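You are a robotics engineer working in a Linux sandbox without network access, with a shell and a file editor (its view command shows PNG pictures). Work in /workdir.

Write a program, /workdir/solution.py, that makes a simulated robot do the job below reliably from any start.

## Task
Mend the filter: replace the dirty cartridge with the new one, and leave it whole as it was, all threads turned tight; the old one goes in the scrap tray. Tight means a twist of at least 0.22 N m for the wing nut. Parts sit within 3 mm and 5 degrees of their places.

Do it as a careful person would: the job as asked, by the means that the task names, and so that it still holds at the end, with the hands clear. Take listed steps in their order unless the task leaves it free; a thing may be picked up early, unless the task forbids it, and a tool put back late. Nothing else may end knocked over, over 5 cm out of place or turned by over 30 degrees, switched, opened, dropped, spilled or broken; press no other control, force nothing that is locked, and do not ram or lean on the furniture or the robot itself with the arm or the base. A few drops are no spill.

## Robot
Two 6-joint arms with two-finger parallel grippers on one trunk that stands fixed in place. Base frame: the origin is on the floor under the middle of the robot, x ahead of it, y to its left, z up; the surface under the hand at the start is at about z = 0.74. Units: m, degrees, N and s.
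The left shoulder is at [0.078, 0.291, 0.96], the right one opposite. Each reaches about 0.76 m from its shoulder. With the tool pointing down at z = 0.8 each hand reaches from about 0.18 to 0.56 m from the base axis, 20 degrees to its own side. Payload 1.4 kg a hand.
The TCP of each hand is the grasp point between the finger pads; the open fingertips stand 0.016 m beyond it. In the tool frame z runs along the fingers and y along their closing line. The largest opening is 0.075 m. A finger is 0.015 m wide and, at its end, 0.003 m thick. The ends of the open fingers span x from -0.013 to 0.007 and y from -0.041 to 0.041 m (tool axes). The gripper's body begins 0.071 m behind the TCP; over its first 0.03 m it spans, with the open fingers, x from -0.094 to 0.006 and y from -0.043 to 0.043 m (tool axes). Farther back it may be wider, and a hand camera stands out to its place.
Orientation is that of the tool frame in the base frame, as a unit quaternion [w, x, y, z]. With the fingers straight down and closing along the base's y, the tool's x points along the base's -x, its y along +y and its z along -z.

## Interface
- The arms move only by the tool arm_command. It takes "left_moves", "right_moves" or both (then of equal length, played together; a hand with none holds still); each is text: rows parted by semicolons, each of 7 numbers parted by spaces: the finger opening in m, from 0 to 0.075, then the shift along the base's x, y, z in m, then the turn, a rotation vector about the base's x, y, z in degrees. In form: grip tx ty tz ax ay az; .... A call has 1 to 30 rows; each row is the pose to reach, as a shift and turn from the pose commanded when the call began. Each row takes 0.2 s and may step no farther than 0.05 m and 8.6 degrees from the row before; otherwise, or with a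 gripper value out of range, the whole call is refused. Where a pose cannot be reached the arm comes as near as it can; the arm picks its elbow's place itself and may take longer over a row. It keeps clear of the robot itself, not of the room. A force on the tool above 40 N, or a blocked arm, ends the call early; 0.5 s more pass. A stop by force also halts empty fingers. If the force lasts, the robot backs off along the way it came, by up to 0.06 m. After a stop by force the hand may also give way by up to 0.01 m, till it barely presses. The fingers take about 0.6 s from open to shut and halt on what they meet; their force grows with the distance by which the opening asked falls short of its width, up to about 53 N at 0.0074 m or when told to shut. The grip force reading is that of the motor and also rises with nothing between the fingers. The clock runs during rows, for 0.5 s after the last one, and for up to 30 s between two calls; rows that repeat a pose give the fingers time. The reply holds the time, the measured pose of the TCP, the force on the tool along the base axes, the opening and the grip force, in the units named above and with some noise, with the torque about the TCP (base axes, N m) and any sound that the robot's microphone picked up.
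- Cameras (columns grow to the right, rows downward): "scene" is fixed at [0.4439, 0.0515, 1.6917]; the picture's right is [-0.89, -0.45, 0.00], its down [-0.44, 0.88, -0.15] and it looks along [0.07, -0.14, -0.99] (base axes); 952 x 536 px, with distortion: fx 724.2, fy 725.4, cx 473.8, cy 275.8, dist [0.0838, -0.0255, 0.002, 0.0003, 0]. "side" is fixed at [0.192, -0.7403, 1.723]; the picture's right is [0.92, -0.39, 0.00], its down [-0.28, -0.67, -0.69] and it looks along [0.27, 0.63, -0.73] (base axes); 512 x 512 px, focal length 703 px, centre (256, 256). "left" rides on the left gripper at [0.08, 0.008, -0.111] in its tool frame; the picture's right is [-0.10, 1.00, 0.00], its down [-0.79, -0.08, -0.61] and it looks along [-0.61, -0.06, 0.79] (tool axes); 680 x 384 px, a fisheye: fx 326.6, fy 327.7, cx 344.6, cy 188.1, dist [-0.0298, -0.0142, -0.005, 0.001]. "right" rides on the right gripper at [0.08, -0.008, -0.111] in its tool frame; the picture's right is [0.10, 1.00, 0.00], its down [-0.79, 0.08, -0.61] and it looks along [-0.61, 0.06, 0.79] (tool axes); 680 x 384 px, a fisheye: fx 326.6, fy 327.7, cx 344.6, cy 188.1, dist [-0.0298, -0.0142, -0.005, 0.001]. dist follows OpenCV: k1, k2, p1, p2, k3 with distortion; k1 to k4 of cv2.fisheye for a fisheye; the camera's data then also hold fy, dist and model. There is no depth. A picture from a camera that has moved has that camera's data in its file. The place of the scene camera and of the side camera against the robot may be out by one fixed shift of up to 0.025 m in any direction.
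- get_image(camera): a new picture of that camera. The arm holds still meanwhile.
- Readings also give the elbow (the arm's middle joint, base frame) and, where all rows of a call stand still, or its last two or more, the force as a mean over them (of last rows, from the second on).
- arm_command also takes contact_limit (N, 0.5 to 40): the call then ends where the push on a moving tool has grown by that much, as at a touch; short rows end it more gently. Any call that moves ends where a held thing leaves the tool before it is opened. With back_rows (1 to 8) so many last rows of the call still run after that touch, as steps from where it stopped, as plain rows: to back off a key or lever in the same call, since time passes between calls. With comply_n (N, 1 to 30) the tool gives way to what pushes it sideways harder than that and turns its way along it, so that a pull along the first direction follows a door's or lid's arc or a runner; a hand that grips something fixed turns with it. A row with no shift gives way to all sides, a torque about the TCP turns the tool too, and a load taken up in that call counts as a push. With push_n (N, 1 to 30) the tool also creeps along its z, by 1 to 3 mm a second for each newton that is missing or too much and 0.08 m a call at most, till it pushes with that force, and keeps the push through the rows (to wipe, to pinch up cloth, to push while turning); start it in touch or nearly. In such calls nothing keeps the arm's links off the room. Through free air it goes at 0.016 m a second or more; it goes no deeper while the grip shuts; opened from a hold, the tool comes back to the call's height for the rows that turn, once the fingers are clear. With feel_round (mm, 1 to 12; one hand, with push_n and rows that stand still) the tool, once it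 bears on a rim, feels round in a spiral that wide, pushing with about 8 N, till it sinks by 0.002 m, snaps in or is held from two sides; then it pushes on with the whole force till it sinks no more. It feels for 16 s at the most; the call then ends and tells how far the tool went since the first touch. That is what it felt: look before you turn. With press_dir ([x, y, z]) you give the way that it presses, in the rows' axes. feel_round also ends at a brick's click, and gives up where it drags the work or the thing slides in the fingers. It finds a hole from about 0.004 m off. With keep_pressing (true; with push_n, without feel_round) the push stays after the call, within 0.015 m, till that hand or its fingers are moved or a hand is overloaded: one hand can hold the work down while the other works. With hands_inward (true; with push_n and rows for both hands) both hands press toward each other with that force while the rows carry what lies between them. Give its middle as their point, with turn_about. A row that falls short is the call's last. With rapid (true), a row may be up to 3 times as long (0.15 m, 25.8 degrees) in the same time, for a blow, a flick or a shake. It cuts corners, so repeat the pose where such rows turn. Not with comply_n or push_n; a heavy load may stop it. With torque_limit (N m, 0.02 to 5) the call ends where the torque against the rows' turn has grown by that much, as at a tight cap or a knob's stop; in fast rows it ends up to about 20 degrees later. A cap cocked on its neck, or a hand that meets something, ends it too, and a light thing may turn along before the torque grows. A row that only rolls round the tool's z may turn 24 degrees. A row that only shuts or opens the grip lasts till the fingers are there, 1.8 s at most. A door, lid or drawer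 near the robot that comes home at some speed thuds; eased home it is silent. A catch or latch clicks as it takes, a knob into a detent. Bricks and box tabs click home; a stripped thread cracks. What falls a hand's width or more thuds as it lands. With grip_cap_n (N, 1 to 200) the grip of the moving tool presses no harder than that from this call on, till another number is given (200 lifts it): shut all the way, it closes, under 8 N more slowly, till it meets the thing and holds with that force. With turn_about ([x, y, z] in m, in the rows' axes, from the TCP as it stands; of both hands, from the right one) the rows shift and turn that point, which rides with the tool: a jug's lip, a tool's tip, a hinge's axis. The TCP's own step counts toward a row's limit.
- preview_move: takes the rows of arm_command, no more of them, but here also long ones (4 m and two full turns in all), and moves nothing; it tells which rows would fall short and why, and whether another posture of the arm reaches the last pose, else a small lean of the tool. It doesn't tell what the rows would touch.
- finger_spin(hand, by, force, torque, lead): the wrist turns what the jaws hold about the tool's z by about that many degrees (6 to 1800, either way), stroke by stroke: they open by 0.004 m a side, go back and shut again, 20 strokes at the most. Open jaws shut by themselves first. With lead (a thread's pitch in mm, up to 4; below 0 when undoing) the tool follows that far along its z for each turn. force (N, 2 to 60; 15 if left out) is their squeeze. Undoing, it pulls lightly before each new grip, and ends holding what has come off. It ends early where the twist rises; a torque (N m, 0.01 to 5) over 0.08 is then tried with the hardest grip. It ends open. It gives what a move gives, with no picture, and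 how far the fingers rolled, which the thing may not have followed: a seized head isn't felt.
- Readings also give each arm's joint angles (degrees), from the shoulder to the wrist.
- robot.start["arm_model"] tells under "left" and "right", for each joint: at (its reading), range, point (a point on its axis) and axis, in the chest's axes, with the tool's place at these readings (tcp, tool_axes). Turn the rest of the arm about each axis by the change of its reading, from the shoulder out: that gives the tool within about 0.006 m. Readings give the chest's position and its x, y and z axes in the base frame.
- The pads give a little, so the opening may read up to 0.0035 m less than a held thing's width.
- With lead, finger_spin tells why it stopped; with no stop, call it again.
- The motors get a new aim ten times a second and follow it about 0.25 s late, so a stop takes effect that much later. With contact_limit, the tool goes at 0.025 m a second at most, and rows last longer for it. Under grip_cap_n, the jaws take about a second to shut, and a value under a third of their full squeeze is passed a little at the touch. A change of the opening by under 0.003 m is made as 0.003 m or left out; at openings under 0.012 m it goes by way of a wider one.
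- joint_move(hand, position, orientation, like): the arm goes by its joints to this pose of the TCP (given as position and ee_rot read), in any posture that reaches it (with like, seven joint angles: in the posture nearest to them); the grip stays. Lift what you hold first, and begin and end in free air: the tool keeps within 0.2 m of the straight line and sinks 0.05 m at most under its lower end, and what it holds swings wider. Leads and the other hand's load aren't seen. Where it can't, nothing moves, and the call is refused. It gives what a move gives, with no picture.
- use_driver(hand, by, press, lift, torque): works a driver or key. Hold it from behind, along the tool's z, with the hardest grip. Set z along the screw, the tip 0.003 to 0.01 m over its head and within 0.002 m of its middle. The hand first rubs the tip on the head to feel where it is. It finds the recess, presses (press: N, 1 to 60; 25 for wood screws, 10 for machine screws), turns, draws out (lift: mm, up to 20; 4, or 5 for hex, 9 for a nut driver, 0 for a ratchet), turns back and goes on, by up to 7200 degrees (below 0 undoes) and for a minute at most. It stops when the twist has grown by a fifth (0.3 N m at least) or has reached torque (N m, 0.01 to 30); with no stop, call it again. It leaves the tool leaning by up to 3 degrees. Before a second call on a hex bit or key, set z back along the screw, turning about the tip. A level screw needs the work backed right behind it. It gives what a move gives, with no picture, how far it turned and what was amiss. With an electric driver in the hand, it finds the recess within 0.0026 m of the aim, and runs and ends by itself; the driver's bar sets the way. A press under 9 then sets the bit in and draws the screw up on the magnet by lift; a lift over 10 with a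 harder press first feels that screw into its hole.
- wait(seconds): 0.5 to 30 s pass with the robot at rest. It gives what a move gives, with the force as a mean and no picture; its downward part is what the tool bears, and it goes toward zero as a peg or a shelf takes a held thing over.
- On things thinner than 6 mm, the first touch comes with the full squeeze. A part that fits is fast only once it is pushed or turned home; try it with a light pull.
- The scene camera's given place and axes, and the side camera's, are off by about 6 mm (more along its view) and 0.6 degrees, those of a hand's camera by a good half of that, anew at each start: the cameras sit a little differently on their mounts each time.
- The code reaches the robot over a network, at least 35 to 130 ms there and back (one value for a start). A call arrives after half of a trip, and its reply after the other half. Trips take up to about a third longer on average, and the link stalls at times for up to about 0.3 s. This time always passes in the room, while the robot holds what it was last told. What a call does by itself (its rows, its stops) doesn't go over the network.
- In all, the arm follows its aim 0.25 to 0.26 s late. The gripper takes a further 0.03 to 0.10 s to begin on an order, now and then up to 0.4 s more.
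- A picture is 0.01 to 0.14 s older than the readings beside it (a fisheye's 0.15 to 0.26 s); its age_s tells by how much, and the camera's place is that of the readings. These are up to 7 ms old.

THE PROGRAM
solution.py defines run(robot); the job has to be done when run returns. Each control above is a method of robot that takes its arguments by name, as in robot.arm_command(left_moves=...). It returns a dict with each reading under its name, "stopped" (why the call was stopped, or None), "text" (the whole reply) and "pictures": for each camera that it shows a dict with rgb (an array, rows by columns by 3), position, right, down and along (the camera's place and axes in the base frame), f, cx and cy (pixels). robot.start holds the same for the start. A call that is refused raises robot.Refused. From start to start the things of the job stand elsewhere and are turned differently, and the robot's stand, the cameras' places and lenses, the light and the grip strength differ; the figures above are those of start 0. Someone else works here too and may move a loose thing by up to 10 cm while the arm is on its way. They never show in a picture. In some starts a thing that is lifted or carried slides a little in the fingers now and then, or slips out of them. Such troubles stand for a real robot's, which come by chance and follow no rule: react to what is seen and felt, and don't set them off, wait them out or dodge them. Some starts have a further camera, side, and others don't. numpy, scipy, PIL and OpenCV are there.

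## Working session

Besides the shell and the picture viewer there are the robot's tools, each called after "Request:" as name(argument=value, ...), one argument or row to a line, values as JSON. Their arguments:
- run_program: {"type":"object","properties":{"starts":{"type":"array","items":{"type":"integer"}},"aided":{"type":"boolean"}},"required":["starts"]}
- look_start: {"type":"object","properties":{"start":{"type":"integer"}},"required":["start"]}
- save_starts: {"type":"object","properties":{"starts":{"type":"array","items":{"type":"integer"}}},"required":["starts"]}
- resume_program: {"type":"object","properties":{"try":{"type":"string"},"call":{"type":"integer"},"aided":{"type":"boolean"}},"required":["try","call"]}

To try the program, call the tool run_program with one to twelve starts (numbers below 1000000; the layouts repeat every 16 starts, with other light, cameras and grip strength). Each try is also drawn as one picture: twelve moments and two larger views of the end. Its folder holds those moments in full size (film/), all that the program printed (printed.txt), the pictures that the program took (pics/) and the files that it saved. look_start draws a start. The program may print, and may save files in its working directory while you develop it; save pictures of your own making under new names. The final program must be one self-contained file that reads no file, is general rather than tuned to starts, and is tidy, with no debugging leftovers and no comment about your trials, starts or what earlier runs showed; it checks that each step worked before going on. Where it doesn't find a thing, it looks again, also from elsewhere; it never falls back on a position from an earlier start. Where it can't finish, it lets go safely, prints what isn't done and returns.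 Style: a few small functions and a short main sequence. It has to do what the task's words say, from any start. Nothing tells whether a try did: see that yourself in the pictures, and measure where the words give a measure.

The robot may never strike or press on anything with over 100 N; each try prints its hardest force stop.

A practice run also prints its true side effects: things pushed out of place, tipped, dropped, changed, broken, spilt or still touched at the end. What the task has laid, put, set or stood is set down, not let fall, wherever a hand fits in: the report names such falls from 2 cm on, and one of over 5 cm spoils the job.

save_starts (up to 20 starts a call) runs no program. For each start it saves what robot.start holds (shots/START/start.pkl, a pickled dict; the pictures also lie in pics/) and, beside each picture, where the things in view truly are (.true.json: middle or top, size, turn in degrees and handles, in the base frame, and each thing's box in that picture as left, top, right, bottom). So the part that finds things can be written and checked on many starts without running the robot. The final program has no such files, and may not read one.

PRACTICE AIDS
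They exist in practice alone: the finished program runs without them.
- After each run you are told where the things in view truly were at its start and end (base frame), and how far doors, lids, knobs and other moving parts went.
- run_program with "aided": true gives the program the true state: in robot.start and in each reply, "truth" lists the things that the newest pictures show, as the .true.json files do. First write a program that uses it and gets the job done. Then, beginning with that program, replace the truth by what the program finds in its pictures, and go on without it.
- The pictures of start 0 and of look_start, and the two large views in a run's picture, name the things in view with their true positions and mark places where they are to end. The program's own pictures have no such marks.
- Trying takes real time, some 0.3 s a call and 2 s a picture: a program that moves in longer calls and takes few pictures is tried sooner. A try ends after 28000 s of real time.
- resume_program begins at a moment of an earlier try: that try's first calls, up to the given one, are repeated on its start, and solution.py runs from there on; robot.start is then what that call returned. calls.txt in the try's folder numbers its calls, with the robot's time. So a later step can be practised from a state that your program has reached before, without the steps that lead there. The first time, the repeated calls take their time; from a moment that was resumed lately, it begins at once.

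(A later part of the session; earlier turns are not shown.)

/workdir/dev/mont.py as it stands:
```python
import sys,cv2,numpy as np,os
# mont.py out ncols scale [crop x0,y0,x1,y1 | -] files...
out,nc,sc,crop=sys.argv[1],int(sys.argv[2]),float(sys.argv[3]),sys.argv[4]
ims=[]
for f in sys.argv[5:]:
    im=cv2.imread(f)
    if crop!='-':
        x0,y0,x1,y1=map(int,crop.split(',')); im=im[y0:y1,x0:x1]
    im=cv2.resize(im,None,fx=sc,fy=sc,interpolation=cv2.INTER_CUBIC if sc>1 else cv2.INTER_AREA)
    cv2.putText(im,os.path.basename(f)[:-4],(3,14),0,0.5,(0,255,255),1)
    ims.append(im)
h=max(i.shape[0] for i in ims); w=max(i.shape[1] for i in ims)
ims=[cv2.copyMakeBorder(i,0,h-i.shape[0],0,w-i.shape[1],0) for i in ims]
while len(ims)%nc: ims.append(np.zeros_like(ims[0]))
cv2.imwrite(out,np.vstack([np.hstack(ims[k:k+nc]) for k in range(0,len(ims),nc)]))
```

```bash
cd /workdir/runs; c() { cut -c1-${1:-175}; }; echo 41; sed -n '/^DROP/,$p' 019_start41/log.txt | head -14 | c; echo 49; sed -n '/^DROP/,$p' 019_start49/log.txt | head -6 | c; echo 43; sed -n '/^DROP/,$p' 019_start43/log.txt | head -34 | c; python3 ../dev/mont.py /tmp/m.png 2 0.6 - $(ls 019_start41/d*spot_cover.jpg | sed -n '3p;4p') $(ls 019_start49/d*spot_cover.jpg | sed -n '3p') $(ls 019_start43/d*spot_dirty.jpg | sed -n '3p;4p;5p')
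```

```text
41
DROP cover [-66. -28.  50.]
Trying again: the held thing left the tool.
  [317] spot cover [-187.7  -95.4   32.6] yaw 69 tilt 87.3 share [0.25, 0.2, 0.14, 0.11] marks 0.59 true [-175.0, -57.0, 39.0, -69.0, 138] err [ 1.8 -0.6 -4.5] UNSURE
  [319] spot cover [-175.4 -105.2   32. ] yaw 83 tilt 93.8 share [0.36, 0.18, 0.13, 0.04] marks 0.53 true [-175.0, -57.0, 39.0, -69.0, 138] err [ 4.7 -8.1 -9.7] 
  [319] chose [(0, 4)] at [-169.3  -56.5   28.6] y-h -48 pitch 48 roll -14 room 10
  [323] spot cover None share [0.22, 0.2, 0.15, 0.08] marks 0.25 true [-175.0, -57.0, 39.0, -69.0, 138] UNSURE
Trying again: the cover is no longer where it was.
  [327] spot cover [-174.7 -105.7   32.1] yaw 83 tilt 94.9 share [0.38, 0.38, 0.23, 0.2] marks 0.55 true [-175.0, -57.0, 39.0, -69.0, 138] err [  5.6  -8.7 -10.4] 
  [327] chose [(0, 2)] at [-168.2  -57.1   27.9] y-h -48 pitch 48 roll 14 room 5
  [331] spot cover [-178.7 -108.7   32.8] yaw 80 tilt 94.1 share [0.2, 0.16, 0.15, 0.14] marks 0.16 true [-175.0, -57.0, 39.0, -69.0, 138] err [  3.5 -12.   -9.1] UNSURE
Trying again: the cover is no longer where it was.
  [335] spot cover [-175.6 -105.6   32. ] yaw 81 tilt 95.1 share [0.37, 0.36, 0.23, 0.18] marks 0.57 true [-175.0, -57.0, 39.0, -69.0, 138] err [  5.6  -8.8 -10.5] 
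  [335] chose [(1, 3)] at [-168.1  -57.3   29.3] y-h -50 pitch 28 roll 0 room 30
  [339] spot cover None share [0.2, 0.12, 0.11, 0.06] marks 0.28 true [-175.0, -57.0, 39.0, -69.0, 138] UNSURE
49
DROP cover [-44. -18. 144.]
Trying again: the held thing left the tool.
  [305] spot cover None share [0.2, 0.14, 0.1, 0.0] marks 0.58 true [-275.0, -127.0, 33.0, 78.0, 90] UNSURE
  [308] spot cover None share [0.22, 0.18, 0.11, 0.02] marks 0.63 true [-275.0, -127.0, 33.0, 78.0, 90] UNSURE
  [312] spot cover [  96.9 -169.8   32.4] yaw 178 tilt 89.0 share [0.23, 0.21, 0.2, 0.14] marks 0.36 true [-275.0, -127.0, 33.0, 78.0, 90] err [331.4 -41.6   0.2] UNSURE
  [315] spot cover None share [0.2, 0.11, 0.08, 0.0] marks 0.17 true [-275.0, -127.0, 33.0, 78.0, 90] UNSURE
43
DROP dirty cartridge [  27. -135.   52.]
Trying again: the held thing left the tool.
  [479] spot dirty cartridge None share [0.26, 0.21, 0.17, 0.14] marks 0.52 true [23.0, -126.0, 22.0, -103.0, 0] UNSURE
  [482] spot dirty cartridge [191.1 -87.3  23.1] yaw 156 tilt 92.2 share [0.28, 0.25, 0.21, 0.21] marks 0.40 true [23.0, -126.0, 22.0, -103.0, 0] err [148.   47.5   0.2] UNSUR
  [485] spot dirty cartridge None share [0.0] marks 0.54 true [23.0, -126.0, 22.0, -103.0, 0] UNSURE
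  [488] spot dirty cartridge None share [0.2, 0.19, 0.15, 0.13] marks 0.33 true [23.0, -126.0, 22.0, -103.0, 0] UNSURE
  [491] spot dirty cartridge None share [0.22, 0.14, 0.06] marks 0.53 true [23.0, -126.0, 22.0, -103.0, 0] UNSURE
  [494] spot dirty cartridge None share [0.25, 0.24, 0.12, 0.1] marks 0.43 true [23.0, -126.0, 22.0, -103.0, 0] UNSURE
  [497] spot dirty cartridge [-14.2 -20.1  47. ] yaw 54 tilt 94.2 share [0.3, 0.2, 0.19, 0.12] marks 0.60 true [23.0, -126.0, 22.0, -103.0, 0] err [-24.3 123.7  23.4] UNSURE
  [500] spot dirty cartridge None share [0.14, 0.14, 0.08, 0.0] marks 0.53 true [23.0, -126.0, 22.0, -103.0, 0] UNSURE
  [502] spot dirty cartridge None share [0.26, 0.2, 0.16, 0.12] marks 0.51 true [23.0, -126.0, 22.0, -103.0, 0] UNSURE
  [504] spot dirty cartridge [  22.2 -126.6   -0.1] yaw -7 tilt 0.0 share [0.63, 0.45, 0.21, 0.17] marks 0.60 true [23.0, -126.0, 22.0, -103.0, 0] err [-0.8 -0.6 -0.1] 
  [507] tray (array([  50., -227.,    4.]), 0) [50.0, -230.0, 16.0, -90.0, 0]
  [507] chose [(0, 3)] at [  19.9 -130.    30.7] y-h 30 pitch 34 roll 0 room 3
  [511] spot dirty cartridge [  22.9 -127.9   -0.6] yaw -4 tilt 0.1 share [0.47, 0.16, 0.13, 0.13] marks 0.36 true [23.0, -126.0, 22.0, -103.0, 0] err [-0.1 -1.9 -0.6] 
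Trying again: the fingers do not get down beside the dirty cartridge.
  [530] spot dirty cartridge [  23.4 -125.2   -0.8] yaw -3 tilt 0.1 share [0.47, 0.17, 0.15, 0.15] marks 0.58 true [23.0, -125.0, 22.0, -102.0, 0] err [ 0.4 -0.2 -0.8] 
  [533] tray (array([  56.5, -221.9,    4. ]), -2) [56.0, -224.0, 16.0, -92.0, 0]
  [533] chose [(0, 9)] at [  23.1 -129.4   30. ] y-h 60 pitch 34 roll 0 room 4
  [537] spot dirty cartridge [  23.1 -125.7   -1. ] yaw 17 tilt 0.1 share [0.26, 0.16, 0.15, 0.14] marks 0.36 true [23.0, -125.0, 22.0, -102.0, 0] err [ 0.1 -0.7 -1. ] UNSURE
Trying again: the dirty cartridge is no longer where it was.
  [541] spot dirty cartridge [  23.5 -124.8   -1. ] yaw -3 tilt 0.1 share [0.49, 0.2, 0.18, 0.14] marks 0.58 true [23.0, -125.0, 22.0, -102.0, 0] err [ 0.6  0.2 -1. ] 
  [544] tray (array([  56.3, -221.6,    4. ]), -2) [56.0, -224.0, 16.0, -92.0, 0]
  [544] chose [(0, 0)] at [  19.8 -126.6   29.8] y-h 0 pitch 34 roll 0 room 0
  [548] spot dirty cartridge [  25.  -124.    -1.8] yaw -22 tilt 0.1 share [0.66] marks 0.50 true [23.0, -125.0, 22.0, -102.0, 0] err [ 2.   1.  -1.8] 
  [570] hold dirty cartridge [  16.5 -125.     1.4] yaw 25 tilt 1.8 share [0.25, 0.24] marks 0.35 true [25.0, -120.0, 25.0, -86.0, 2] err [-7.8 -4.9 -1.6] moved [ 0.  0.  0.  
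  [570] chose [(0, 1)] at [  54.8 -224.5   35.3] y-h 45 pitch 34 roll -0 room 12
     via [[15, -127, 82], [55, -224, 82], [55, -224, 75]] dz [-17.1  -7.7  -2. ]
  [574] hold dirty cartridge [  51.  -210.5   41.1] yaw 59 tilt 3.3 share [0.61, 0.59] marks 0.41 true [51.0, -211.0, 65.0, -51.0, 3] err [ 1.2  0.3 -1.9] moved [-9.3  1.4  6.
  [592] hold dirty cartridge [  59.7 -219.3   -2. ] yaw 58 tilt 0.9 share [0.62, 0.62] marks 0.33 true [59.0, -221.0, 22.0, -48.0, 1] err [ 0.4  1.6 -2. ] moved [-1.4  0.1  0.
  [599] let go dirty cartridge at [  60.  -219.9   -1.8] tilt 1.0
  [603] spot dirty cartridge [  59.1 -220.3   -2. ] yaw 55 tilt 1.0 share [0.59] marks 0.53 true [59.0, -220.0, 22.0, -48.0, 0] err [-0.3 -0.4 -2. ] 
  [606] tray (array([ 147.4, -264.4,    4. ]), 54) [147.0, -265.0, 16.0, -37.0, 0]
  [606] chose [(0, 3)] at [  55.7 -223.3   28.8] y-h 30 pitch 34 roll 0 room 5
```

View /tmp/m.png

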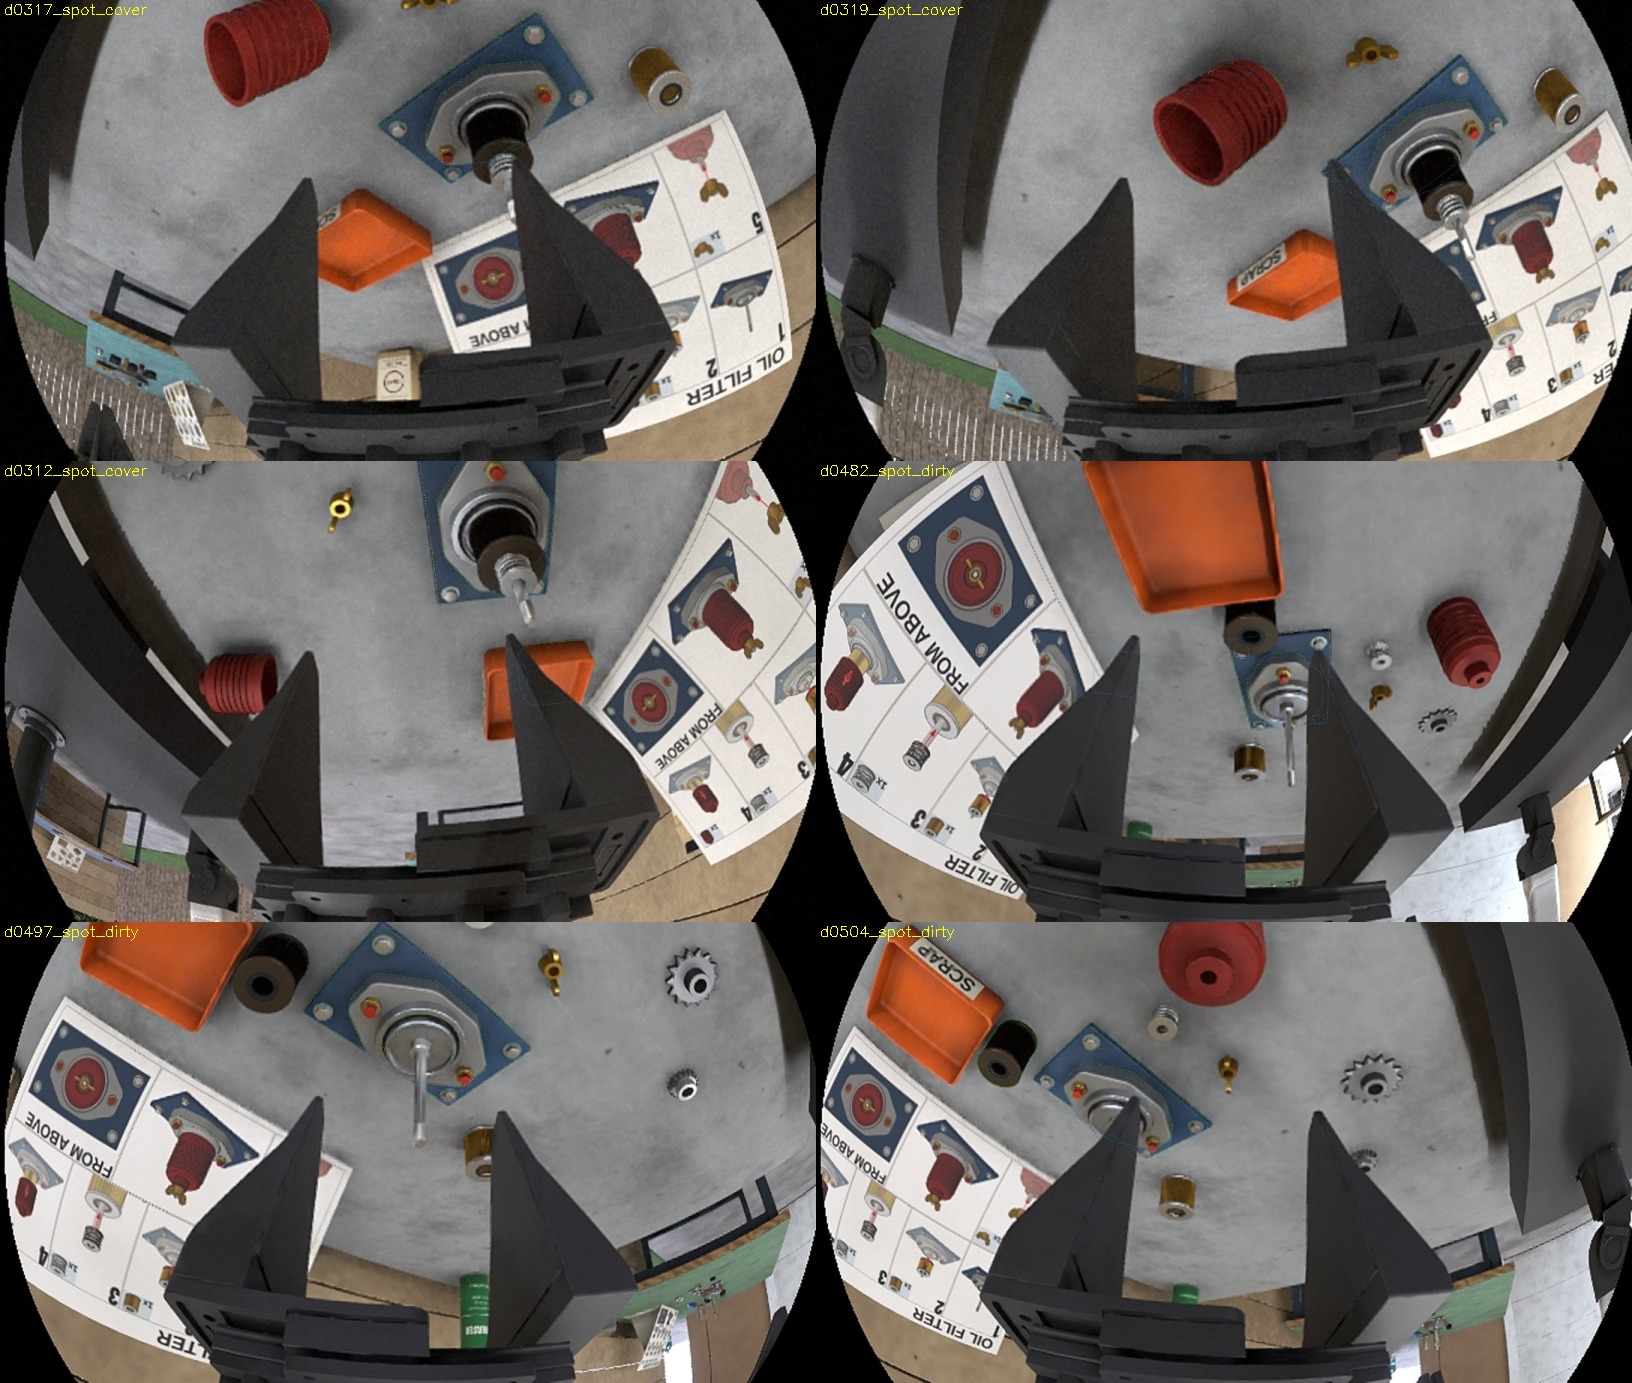

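```bash
cd /workdir/runs; c() { sed 's/ marks [0-9.]*//; s/ moved .*//; s/  */ /g' | cut -c1-${1:-150}; }; echo 49; sed -n '/^DROP/,$p' 019_start49/log.txt | sed -n 7,10p | c; echo 50; sed -n '/^DROP dirty/,/STEP 8/p' 019_start50/log.txt | grep -v UNSURE | head -36 | c; grep -h "out of reach" 019_start4[46]/log.txt 019_start50/log.txt | cut -c1-220 | head -4; grep -h -m2 "out of reach" 019_start44/calls.txt | cut -c1-600
```

```text
49
 [318] spot cover [-234.2 -138.2 30.8] yaw 169 tilt 90.3 share [0.6, 0.25, 0.14, 0.12] true [-275.0, -127.0, 33.0, 78.0, 90] err [ 1.1 -3.2 -2.4] 
Trying again: the left hand has no room for the cover.
 [321] spot cover [-234.7 -137.3 30.2] yaw 168 tilt 89.8 share [0.66] true [-275.0, -127.0, 33.0, 78.0, 90] err [ 0.7 -1.9 -2.7] 
Trying again: the left hand has no room for the cover.
50
DROP dirty cartridge [ 29. -135. 52.]
Trying again: the held thing left the tool.
 [509] spot dirty cartridge [ 24.2 -131.9 -0.1] yaw -3 tilt 0.0 share [0.6, 0.38, 0.23, 0.18] true [25.0, -132.0, 22.0, -103.0, 0] err [-0.8 0.1 -0.1]
 [512] tray (array([ 50., -227., 4.]), 0) [50.0, -230.0, 16.0, -90.0, 0]
 [512] chose [(0, 6)] at [ 20.1 -131.5 30.7] y-h -30 pitch 34 roll 0 room 4
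 [516] spot dirty cartridge [ 25.7 -132.1 -0.7] yaw 15 tilt 0.0 share [0.72] true [25.0, -132.0, 22.0, -103.0, 0] err [ 0.7 -0.1 -0.7] 
 [537] hold dirty cartridge [ 17.3 -132.5 2.5] yaw -5 tilt 1.3 share [0.43, 0.31] true [15.0, -132.0, 25.0, -103.0, 2] err [ 2.8 -0.6 -0.5]
 [537] chose [(0, 1)] at [ 48.6 -232.4 33. ] y-h 46 pitch 33 roll -1 room 12
 via [[12, -134, 80], [49, -232, 80], [49, -232, 73]] dz [-15.3 -3.9 -0.2]
 [541] hold dirty cartridge [ 43.7 -228. 43.4] yaw 59 tilt 1.8 share [0.65, 0.65] true [44.0, -229.0, 67.0, -40.0, 2] err [ 0.3 1.3 -1.6]
 [561] hold dirty cartridge [ 52.2 -227.7 -1.4] yaw 59 tilt 1.5 share [0.58, 0.58] true [51.0, -229.0, 22.0, -41.0, 1] err [ 0.7 1. -1.4]
 [568] let go dirty cartridge at [ 52. -228.3 -1.2] tilt 1.4
 [572] spot dirty cartridge [ 51.1 -228.7 -1.4] yaw 60 tilt 1.4 share [0.62] true [51.0, -229.0, 22.0, -42.0, 0] err [-0.4 -0.1 -1.4] 
 [575] tray None [150.0, -253.0, 16.0, -30.0, 0]
 [578] tray None [150.0, -253.0, 16.0, -30.0, 0]
 [581] tray None [150.0, -253.0, 16.0, -30.0, 0]
 [584] tray None [150.0, -253.0, 16.0, -30.0, 0]
 [587] tray None [150.0, -253.0, 16.0, -30.0, 0]
 [590] tray None [150.0, -253.0, 16.0, -30.0, 0]
 [593] tray None [150.0, -253.0, 16.0, -30.0, 0]
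 [596] tray None [150.0, -253.0, 16.0, -30.0, 0]
 [599] tray (array([ 150. , -251.2, 4. ]), 60) [150.0, -253.0, 16.0, -30.0, 0]
 [599] chose [(0, 3)] at [ 47.6 -231.9 29.5] y-h 30 pitch 34 roll 0 room 3
 [603] spot dirty cartridge [ 51.2 -232.1 -1.4] yaw 49 tilt 1.2 share [0.68] true [51.0, -229.0, 22.0, -42.0, 0] err [-0.2 -3.4 -1.4] 
 [623] hold dirty cartridge [ 41.1 -232.2 3.7] yaw 43 tilt 1.8 share [0.48, 0.47] true [41.0, -230.0, 27.0, -44.0, 2] err [ 0.7 -2.5 -1.4]
Trying again: the right hand has no room for the dirty cartridge.
 [626] chose [(0, 0)] at [-103.3 -203.4 29.8] y-h 1 pitch 33 roll -1 room 56
 via [[35, -236, 81], [-103, -203, 81], [-103, -203, 70]] dz [-17.9 -4.9 1.2]
 [630] hold dirty cartridge [-103.9 -200.3 40.6] yaw 23 tilt 4.6 share [0.5, 0.5] true [-104.0, -200.0, 64.0, -64.0, 1] err [ 1.7 0.6 -1.5]
 [646] hold dirty cartridge [ -98.1 -197.7 -0.2] yaw 23 tilt 0.1 share [0.51, 0.49] true [-98.0, -197.0, 24.0, -63.0, 4] err [-0.1 -0.8 -2.2]
 [653] let go dirty cartridge at [ -97.9 -198.5 -0.4] tilt 0.1
 [657] spot dirty cartridge [ -98.9 -197.6 -0.5] yaw 32 tilt 0.1 share [0.63] true [-99.0, -197.0, 22.0, -62.0, 0] err [ 0. -0.6 -0.5] 
 [660] tray (array([ -17.8, -270.9, 4. ]), 23) [-23.0, -271.0, 16.0, -66.0, 0]
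 [660] chose [(0, 0)] at [-102.8 -199.2 30.4] y-h 0 pitch 34 roll 0 room 4
 [664] spot dirty cartridge [ -99. -197.5 -0.7] yaw 25 tilt 0.1 share [0.75] true [-99.0, -197.0, 22.0, -62.0, 0] err [ 0. -0.5 -0.7] 
 [685] hold dirty cartridge [-108.2 -198.2 5.5] yaw 23 tilt 2.1 share [0.48, 0.44] true [-108.0, -199.0, 29.0, -62.0, 2] err [ 0.6 0.8 -1.5]
     # 1094 arm_command ["left hand out of reach, approached as far as the arm can: row 3 (row 3: the arm would meet the robot's body; short by 0.013 m and 0.0 degrees)"]
     # 938 arm_command ["left hand out of reach, approached as far as the arm can: row 3 (row 3: the arm would meet the robot's body; short by 0.013 m and 0.0 degrees)"]
     # 1041 arm_command ["left hand out of reach, approached as far as the arm can: row 3 (row 3: the arm would meet the robot's body; short by 0.013 m and 0.0 degrees)"]
     # 1048 arm_command ["left hand out of reach, approached as far as the arm can: row 3 (row 3: the arm would meet the robot's body; short by 0.012 m and 0.0 degrees)"]
```

```bash
cd /workdir/runs; c() { sed 's/ marks [0-9.]*//; s/ moved .*//; s/  */ /g' | cut -c1-${1:-150}; }; echo 46; sed -n '/^DROP cover \[-109/,/STEP 11/p' 019_start46/log.txt | grep -v UNSURE | head -44 | c 170
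```

```text
46
DROP cover [-109. -40. 48.]
Trying again: the held thing left the tool.
 [873] spot cover [-222.3 -104.7 30.9] yaw 124 tilt 90.8 share [0.61, 0.26, 0.25, 0.04] true [-245.0, -70.0, 33.0, 34.0, 90] err [-0. -1.1 -2.7] 
 [873] chose [(1, 16)] at [-249. -64.1 32.5] y-h 4 pitch 12 roll -14 room 6
 [876] spot cover [-222. -104.3 31.7] yaw 124 tilt 90.1 share [0.61] true [-245.0, -70.0, 33.0, 34.0, 90] err [ 0.2 -0.8 -1.4] 
 [901] hold cover [-224.7 -100.2 41.6] yaw -56 tilt 88.8 share [0.45, 0.45] true [-246.0, -67.0, 43.0, 34.0, 89] err [-1.3 0.4 -0.6]
 [901] chose [(1, 0)] at [-193.7 -75.1 35.3] y-h -0 pitch 12 roll -0 room 42
 via [[-250, -61, 86], [-194, -75, 86], [-194, -75, 75]] dz [-6.5 -0.1 -0.5]
 [905] hold cover [-167.2 -112.4 71.5] yaw -54 tilt 89.6 share [0.43, 0.43] true [-190.0, -81.0, 72.0, 37.0, 90] err [-1.1 1.2 -0.3]
 [924] hold cover [-165.5 -114.7 32.4] yaw -54 tilt 90.2 share [0.44, 0.43] true [-189.0, -83.0, 33.0, 37.0, 91] err [-0.5 0.9 -0.8]
 [932] let go cover at [-165.5 -113.4 32. ] tilt 89.9
 [935] spot cover [-165.8 -116.3 31. ] yaw -54 tilt 90.6 share [0.63] true [-190.0, -83.0, 33.0, 37.0, 90] err [ 0.2 -0.8 -2.4] 
 [935] chose [(0, 0)] at [-195. -76.7 30.2] y-h 0 pitch 50 roll 0 room 25
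 # 938 arm_command ["left hand out of reach, approached as far as the arm can: row 3 (row 3: the arm would meet the robot's body; short by 0.013 m and 0.0 degrees)"]
Trying again: the left hand fell short.
 [942] spot cover [-165.6 -116.8 30.7] yaw -54 tilt 90.7 share [0.65] true [-190.0, -83.0, 33.0, 37.0, 90] err [ 0.3 -1.2 -2.7] 
 [942] chose [(1, 4)] at [-194.4 -77.7 32.5] y-h 0 pitch 12 roll 0 room 41
 [946] spot cover [-166.6 -115.8 31.8] yaw -54 tilt 90.5 share [0.63] true [-190.0, -83.0, 33.0, 37.0, 90] err [-0.6 -0.1 -1.5] 
 [971] hold cover [-172.1 -110.4 39. ] yaw -54 tilt 88.6 share [0.41, 0.41] true [-195.0, -79.0, 40.0, 35.0, 89] err [-1.1 1.1 -0. ]
 [971] chose [(1, 2)] at [-198.2 -78.8 33.5] y-h 45 pitch 12 roll 0 room 12
 [973] hold cover [-154.4 -84.1 62. ] yaw -9 tilt 88.4 share [0.42, 0.42] true [-194.0, -79.0, 63.0, 79.0, 89] err [-0.4 1.1 0.1]
 [989] hold cover [-149.8 -86.1 32.1] yaw -9 tilt 90.4 share [0.42, 0.42] true [-189.0, -81.0, 33.0, 83.0, 91] err [-0.8 1.1 -1.2]
 [997] let go cover at [-149.4 -86. 32. ] tilt 90.4
 [1001] spot cover [-147.5 -87. 30.3] yaw -9 tilt 90.4 share [0.62] true [-188.0, -80.0, 32.0, 81.0, 90] err [ 0.4 -0.9 -2. ] 
 [1001] chose [(1, 4)] at [-195.5 -79.7 32.3] y-h 46 pitch 12 roll 0 room 14
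 [1005] spot cover [-148.6 -85.9 30.6] yaw -9 tilt 90.0 share [0.59] true [-188.0, -80.0, 32.0, 81.0, 90] err [-0.7 0.2 -1.4] 
 [1031] hold cover [-153.3 -81.8 38.2] yaw -9 tilt 88.3 share [0.43, 0.43] true [-192.0, -76.0, 40.0, 80.0, 89] err [-1.4 0.2 -0.6]
 [1031] chose [(1, 0)] at [-195. -73.4 33.5] y-h -0 pitch 13 roll 0 room 41
 # 1032 arm_command ['stopped in row 9 (left hand): the held thing left the tool; the commanded pose is now the measured one']
Trying again: stopped in row 9 (left hand): the held thing left the tool; the commanded pose is now the measured one.
 [1038] spot cover [-171.3 -116. 30.2] yaw 124 tilt 90.5 share [0.64, 0.26, 0.18, 0.15] true [-195.0, -82.0, 33.0, 34.0, 90] err [ 0.9 -0.5 -3.1] 
 [1038] chose [(0, 0)] at [-199. -75.3 29.5] y-h -2 pitch 50 roll 0 room 25
 # 1041 arm_command ["left hand out of reach, approached as far as the arm can: row 3 (row 3: the arm would meet the robot's body; short by 0.013 m and 0.0 degrees)"]
Trying again: the left hand fell short.
 [1045] spot cover [-171.5 -116.6 29.7] yaw 124 tilt 90.6 share [0.63] true [-195.0, -82.0, 33.0, 34.0, 90] err [ 0.8 -1. -3.7] 
 [1045] chose [(0, 0)] at [-199.1 -75.8 28.9] y-h -2 pitch 50 roll 0 room 25
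 # 1048 arm_command ["left hand out of reach, approached as far as the arm can: row 3 (row 3: the arm would meet the robot's body; short by 0.012 m and 0.0 degrees)"]
Trying again: the left hand fell short.
 [1052] spot cover [-171.1 -116.6 29.8] yaw 124 tilt 90.6 share [0.62] true [-195.0, -82.0, 33.0, 34.0, 90] err [ 1.1 -1.1 -3.6] 
 [1052] chose [(1, 4)] at [-198.4 -76.4 31.6] y-h -2 pitch 12 roll 0 room 41
 [1056] spot cover [-172.2 -115.6 31.1] yaw 124 tilt 90.5 share [0.62] true [-195.0, -82.0, 33.0, 34.0, 90] err [ 0.1 -0. -2.2] 
 [1081] hold cover [-177.1 -110.3 38.4] yaw -56 tilt 88.3 share [0.41, 0.4] true [-199.0, -77.0, 40.0, 18.0, 89] err [-1. 0.1 -0.5]
 [1081] chose [(1, 4)] at [-189. -73. 34.] y-h -46 pitch 12 roll -0 room 60
 [1083] hold cover [-200.4 -118.2 62.4] yaw -98 tilt 89.3 share [0.42, 0.42] true [-194.0, -79.0, 64.0, -16.0, 89] err [-0.5 0.9 -1.1]
```

```bash
cd /workdir/runs; c() { sed 's/ marks [0-9.]*//; s/ moved .*//; s/  */ /g' | cut -c1-${1:-150}; }; sed -n '/^DROP cover/,/STEP 11/p' 019_start50/log.txt | grep -v "None" | head -40 | c 160; n=$(sed -n '/^DROP cover/,$p' 019_start50/log.txt | grep "spot cover" | head -4 | grep -o '^ *\[[0-9]*' | tr -d ' ['); python3 ../dev/mont.py /tmp/m.png 2 0.6 - $(for k in $n; do ls 019_start50/d$(printf %04d $k)_spot_cover.jpg 2>/dev/null; done)
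```

```text
DROP cover [ -0. 0. 139.]
Trying again: the cover is not in the fingers.
 [1394] spot cover [ 57.5 -41.3 39.4] yaw 108 tilt 87.5 share [0.29, 0.26, 0.21, 0.17] true [-5.0, 13.0, 97.0, -80.0, 24] err [ 50.2 -15.7 -55.8] UNSURE
 [1397] spot cover [ 4. 9.3 100.9] yaw 1 tilt 166.5 share [0.26, 0.25, 0.25, 0.16] true [-5.0, 13.0, 97.0, -80.0, 24] err [ 17.3 -8.2 -35.4] UNSURE
 [1400] spot cover [82.8 42. 38.8] yaw 164 tilt 87.3 share [0.23, 0.21, 0.2, 0.13] true [-5.0, 13.0, 97.0, -80.0, 24] err [ 48.8 40. -56.3] UNSURE
 [1403] spot cover [ 44.1 -10.8 51.3] yaw 167 tilt 71.8 share [0.28, 0.23, 0.16, 0.15] true [-5.0, 13.0, 97.0, -80.0, 24] err [ 11.6 -14.8 -33. ] UNSURE
 [1405] spot cover [ -2.5 -17.4 101.7] yaw 0 tilt 167.1 share [0.36, 0.35, 0.22, 0.18] true [-5.0, 13.0, 97.0, -80.0, 24] err [ 4.5 -21.6 -34.7] 
 [1405] chose [(0, 0)] at [-9.2 -3.4 73.3] y-h 0 pitch 50 roll 0 room 10
Trying again: the cover is no longer where it was.
 [1413] spot cover [ 17.5 3.4 109.3] yaw 2 tilt 158.7 share [0.28, 0.25, 0.24, 0.17] true [-5.0, 13.0, 97.0, -80.0, 24] err [ 8.1 -12.9 -25.4] UNSURE
 [1416] spot cover [ 42.3 -20.2 52.7] yaw 157 tilt 75.2 share [0.28, 0.25, 0.19, 0.16] true [-5.0, 13.0, 97.0, -80.0, 24] err [ 11.7 -16.9 -33.9] UNSURE
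 [1419] spot cover [16.5 52.8 51.2] yaw -9 tilt 94.3 share [0.25, 0.22, 0.17, 0.11] true [-5.0, 13.0, 97.0, -80.0, 24] err [ 61.4 33.3 -48.9] UNSURE
 [1422] spot cover [ 5.6 -20.3 101.1] yaw -2 tilt 161.0 share [0.28, 0.26, 0.23, 0.16] true [-5.0, 13.0, 97.0, -80.0, 24] err [ 8.3 -20.4 -34.2] UNSURE
 [1424] spot cover [ -3.1 -18.3 102.6] yaw 0 tilt 164.9 share [0.35, 0.35, 0.35, 0.2] true [-5.0, 13.0, 97.0, -80.0, 24] err [ 4.5 -21.1 -33.5] 
 [1424] chose [(0, 1)] at [-10.7 -8. 74.5] y-h 31 pitch 50 roll 0 room 9
Trying again: the cover is no longer where it was.
 [1432] spot cover [ 16.9 3.2 109.1] yaw -2 tilt 159.9 share [0.26, 0.26, 0.25, 0.15] true [-5.0, 13.0, 97.0, -80.0, 24] err [ 8.3 -12.6 -25.9] UNSURE
 [1435] spot cover [ 47.1 -29. 37. ] yaw 150 tilt 75.4 share [0.28, 0.24, 0.21, 0.17] true [-5.0, 13.0, 97.0, -80.0, 24] err [ 18. -22.6 -49.9] UNSURE
 [1441] spot cover [ -3.5 -18.9 100.5] yaw 2 tilt 163.8 share [0.36, 0.35, 0.34, 0.26] true [-5.0, 13.0, 97.0, -80.0, 24] err [ 4.6 -21.1 -35.4] 
 [1441] chose [(0, 2)] at [-5.5 0.8 72.7] y-h -31 pitch 50 roll 0 room 14
 [1445] spot cover [ 3.1 3.7 114.8] yaw -19 tilt 173.1 share [0.28, 0.26, 0.18, 0.17] true [-5.0, 13.0, 97.0, -80.0, 24] err [ 6.1 -13.7 -22.4] UNSURE
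Trying again: the cover is no longer where it was.
 [1449] spot cover [ 16.2 0.4 109.1] yaw -2 tilt 160.8 share [0.28, 0.25, 0.24, 0.17] true [-5.0, 13.0, 97.0, -80.0, 24] err [ 7.9 -13.5 -26.2] UNSURE
 [1451] spot cover [ 47.2 -25.2 41.6] yaw 155 tilt 76.5 share [0.27, 0.26, 0.22, 0.19] true [-5.0, 13.0, 97.0, -80.0, 24] err [ 16.7 -21.2 -46. ] UNSURE
 [1454] spot cover [86.5 48.5 39.1] yaw 168 tilt 86.0 share [0.24, 0.23, 0.17, 0.12] true [-5.0, 13.0, 97.0, -80.0, 24] err [ 51.9 43.5 -55.1] UNSURE
 [1457] spot cover [ -4.6 -23.5 99.7] yaw 7 tilt 155.0 share [0.23, 0.16, 0.16, 0.15] true [-5.0, 13.0, 97.0, -80.0, 24] err [ 7.4 -20.8 -34. ] UNSURE
 [1459] spot cover [ -4.5 -18. 102.1] yaw -5 tilt 164.6 share [0.37, 0.34, 0.33, 0.23] true [-5.0, 13.0, 97.0, -80.0, 24] err [ 4.7 -21.1 -33.9] 
 [1459] chose [(0, 3)] at [ -9.2 -13.1 74.1] y-h 61 pitch 50 roll 0 room 10
Trying again: the cover is no longer where it was.
 [1468] spot cover [ 14.3 8.9 107.6] yaw -6 tilt 160.3 share [0.27, 0.27, 0.24, 0.17] true [-5.0, 13.0, 97.0, -80.0, 24] err [ 8.9 -13.1 -27.5] UNSURE
 [1471] spot cover [ 42.5 -19.7 53.2] yaw 159 tilt 75.6 share [0.29, 0.25, 0.24, 0.16] true [-5.0, 13.0, 97.0, -80.0, 24] err [ 11.7 -16.7 -33.7] UNSURE
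 [1474] spot cover [85.2 45.6 39.2] yaw 167 tilt 86.3 share [0.23, 0.22, 0.16, 0.12] true [-5.0, 13.0, 97.0, -80.0, 24] err [ 50.9 41.9 -55.1] UNSURE
 [1477] spot cover [ -6.8 -23.9 98.7] yaw 2 tilt 153.4 share [0.21, 0.2, 0.17, 0.14] true [-5.0, 13.0, 97.0, -80.0, 24] err [ 7.1 -21. -34.5] UNSURE
 [1479] spot cover [ -3.6 -17.7 102.5] yaw -3 tilt 164.7 share [0.36, 0.35, 0.34, 0.2] true [-5.0, 13.0, 97.0, -80.0, 24] err [ 4.9 -20.6 -33.6] 
 [1479] chose [(0, 4)] at [-0. 2.6 74.5] y-h -61 pitch 50 roll 0 room 18
 [1483] spot cover [-15.3 -10.8 103.1] yaw -0 tilt 162.8 share [0.26, 0.2, 0.16, 0.13] true [-5.0, 13.0, 97.0, -80.0, 24] err [ -2. -32.4 -32.5] UNSURE
Trying again: the cover is no longer where it was.
 [1487] spot cover [35.1 -3.5 19.8] yaw -3 tilt 3.7 share [0.27, 0.24, 0.24, 0.18] true [-5.0, 13.0, 97.0, -80.0, 24] err [ 37.6 -17.3 -36.7] UNSURE
 [1490] spot cover [ -8.3 17.8 110.8] yaw 4 tilt 156.2 share [0.37, 0.25, 0.24, 0.15] true [-5.0, 13.0, 97.0, -80.0, 24] err [ 11.1 -2.9 -23.3] 
 [1490] chose [(0, 1)] at [-4. 9.8 84.8] y-h 31 pitch 50 roll 0 room 8
```

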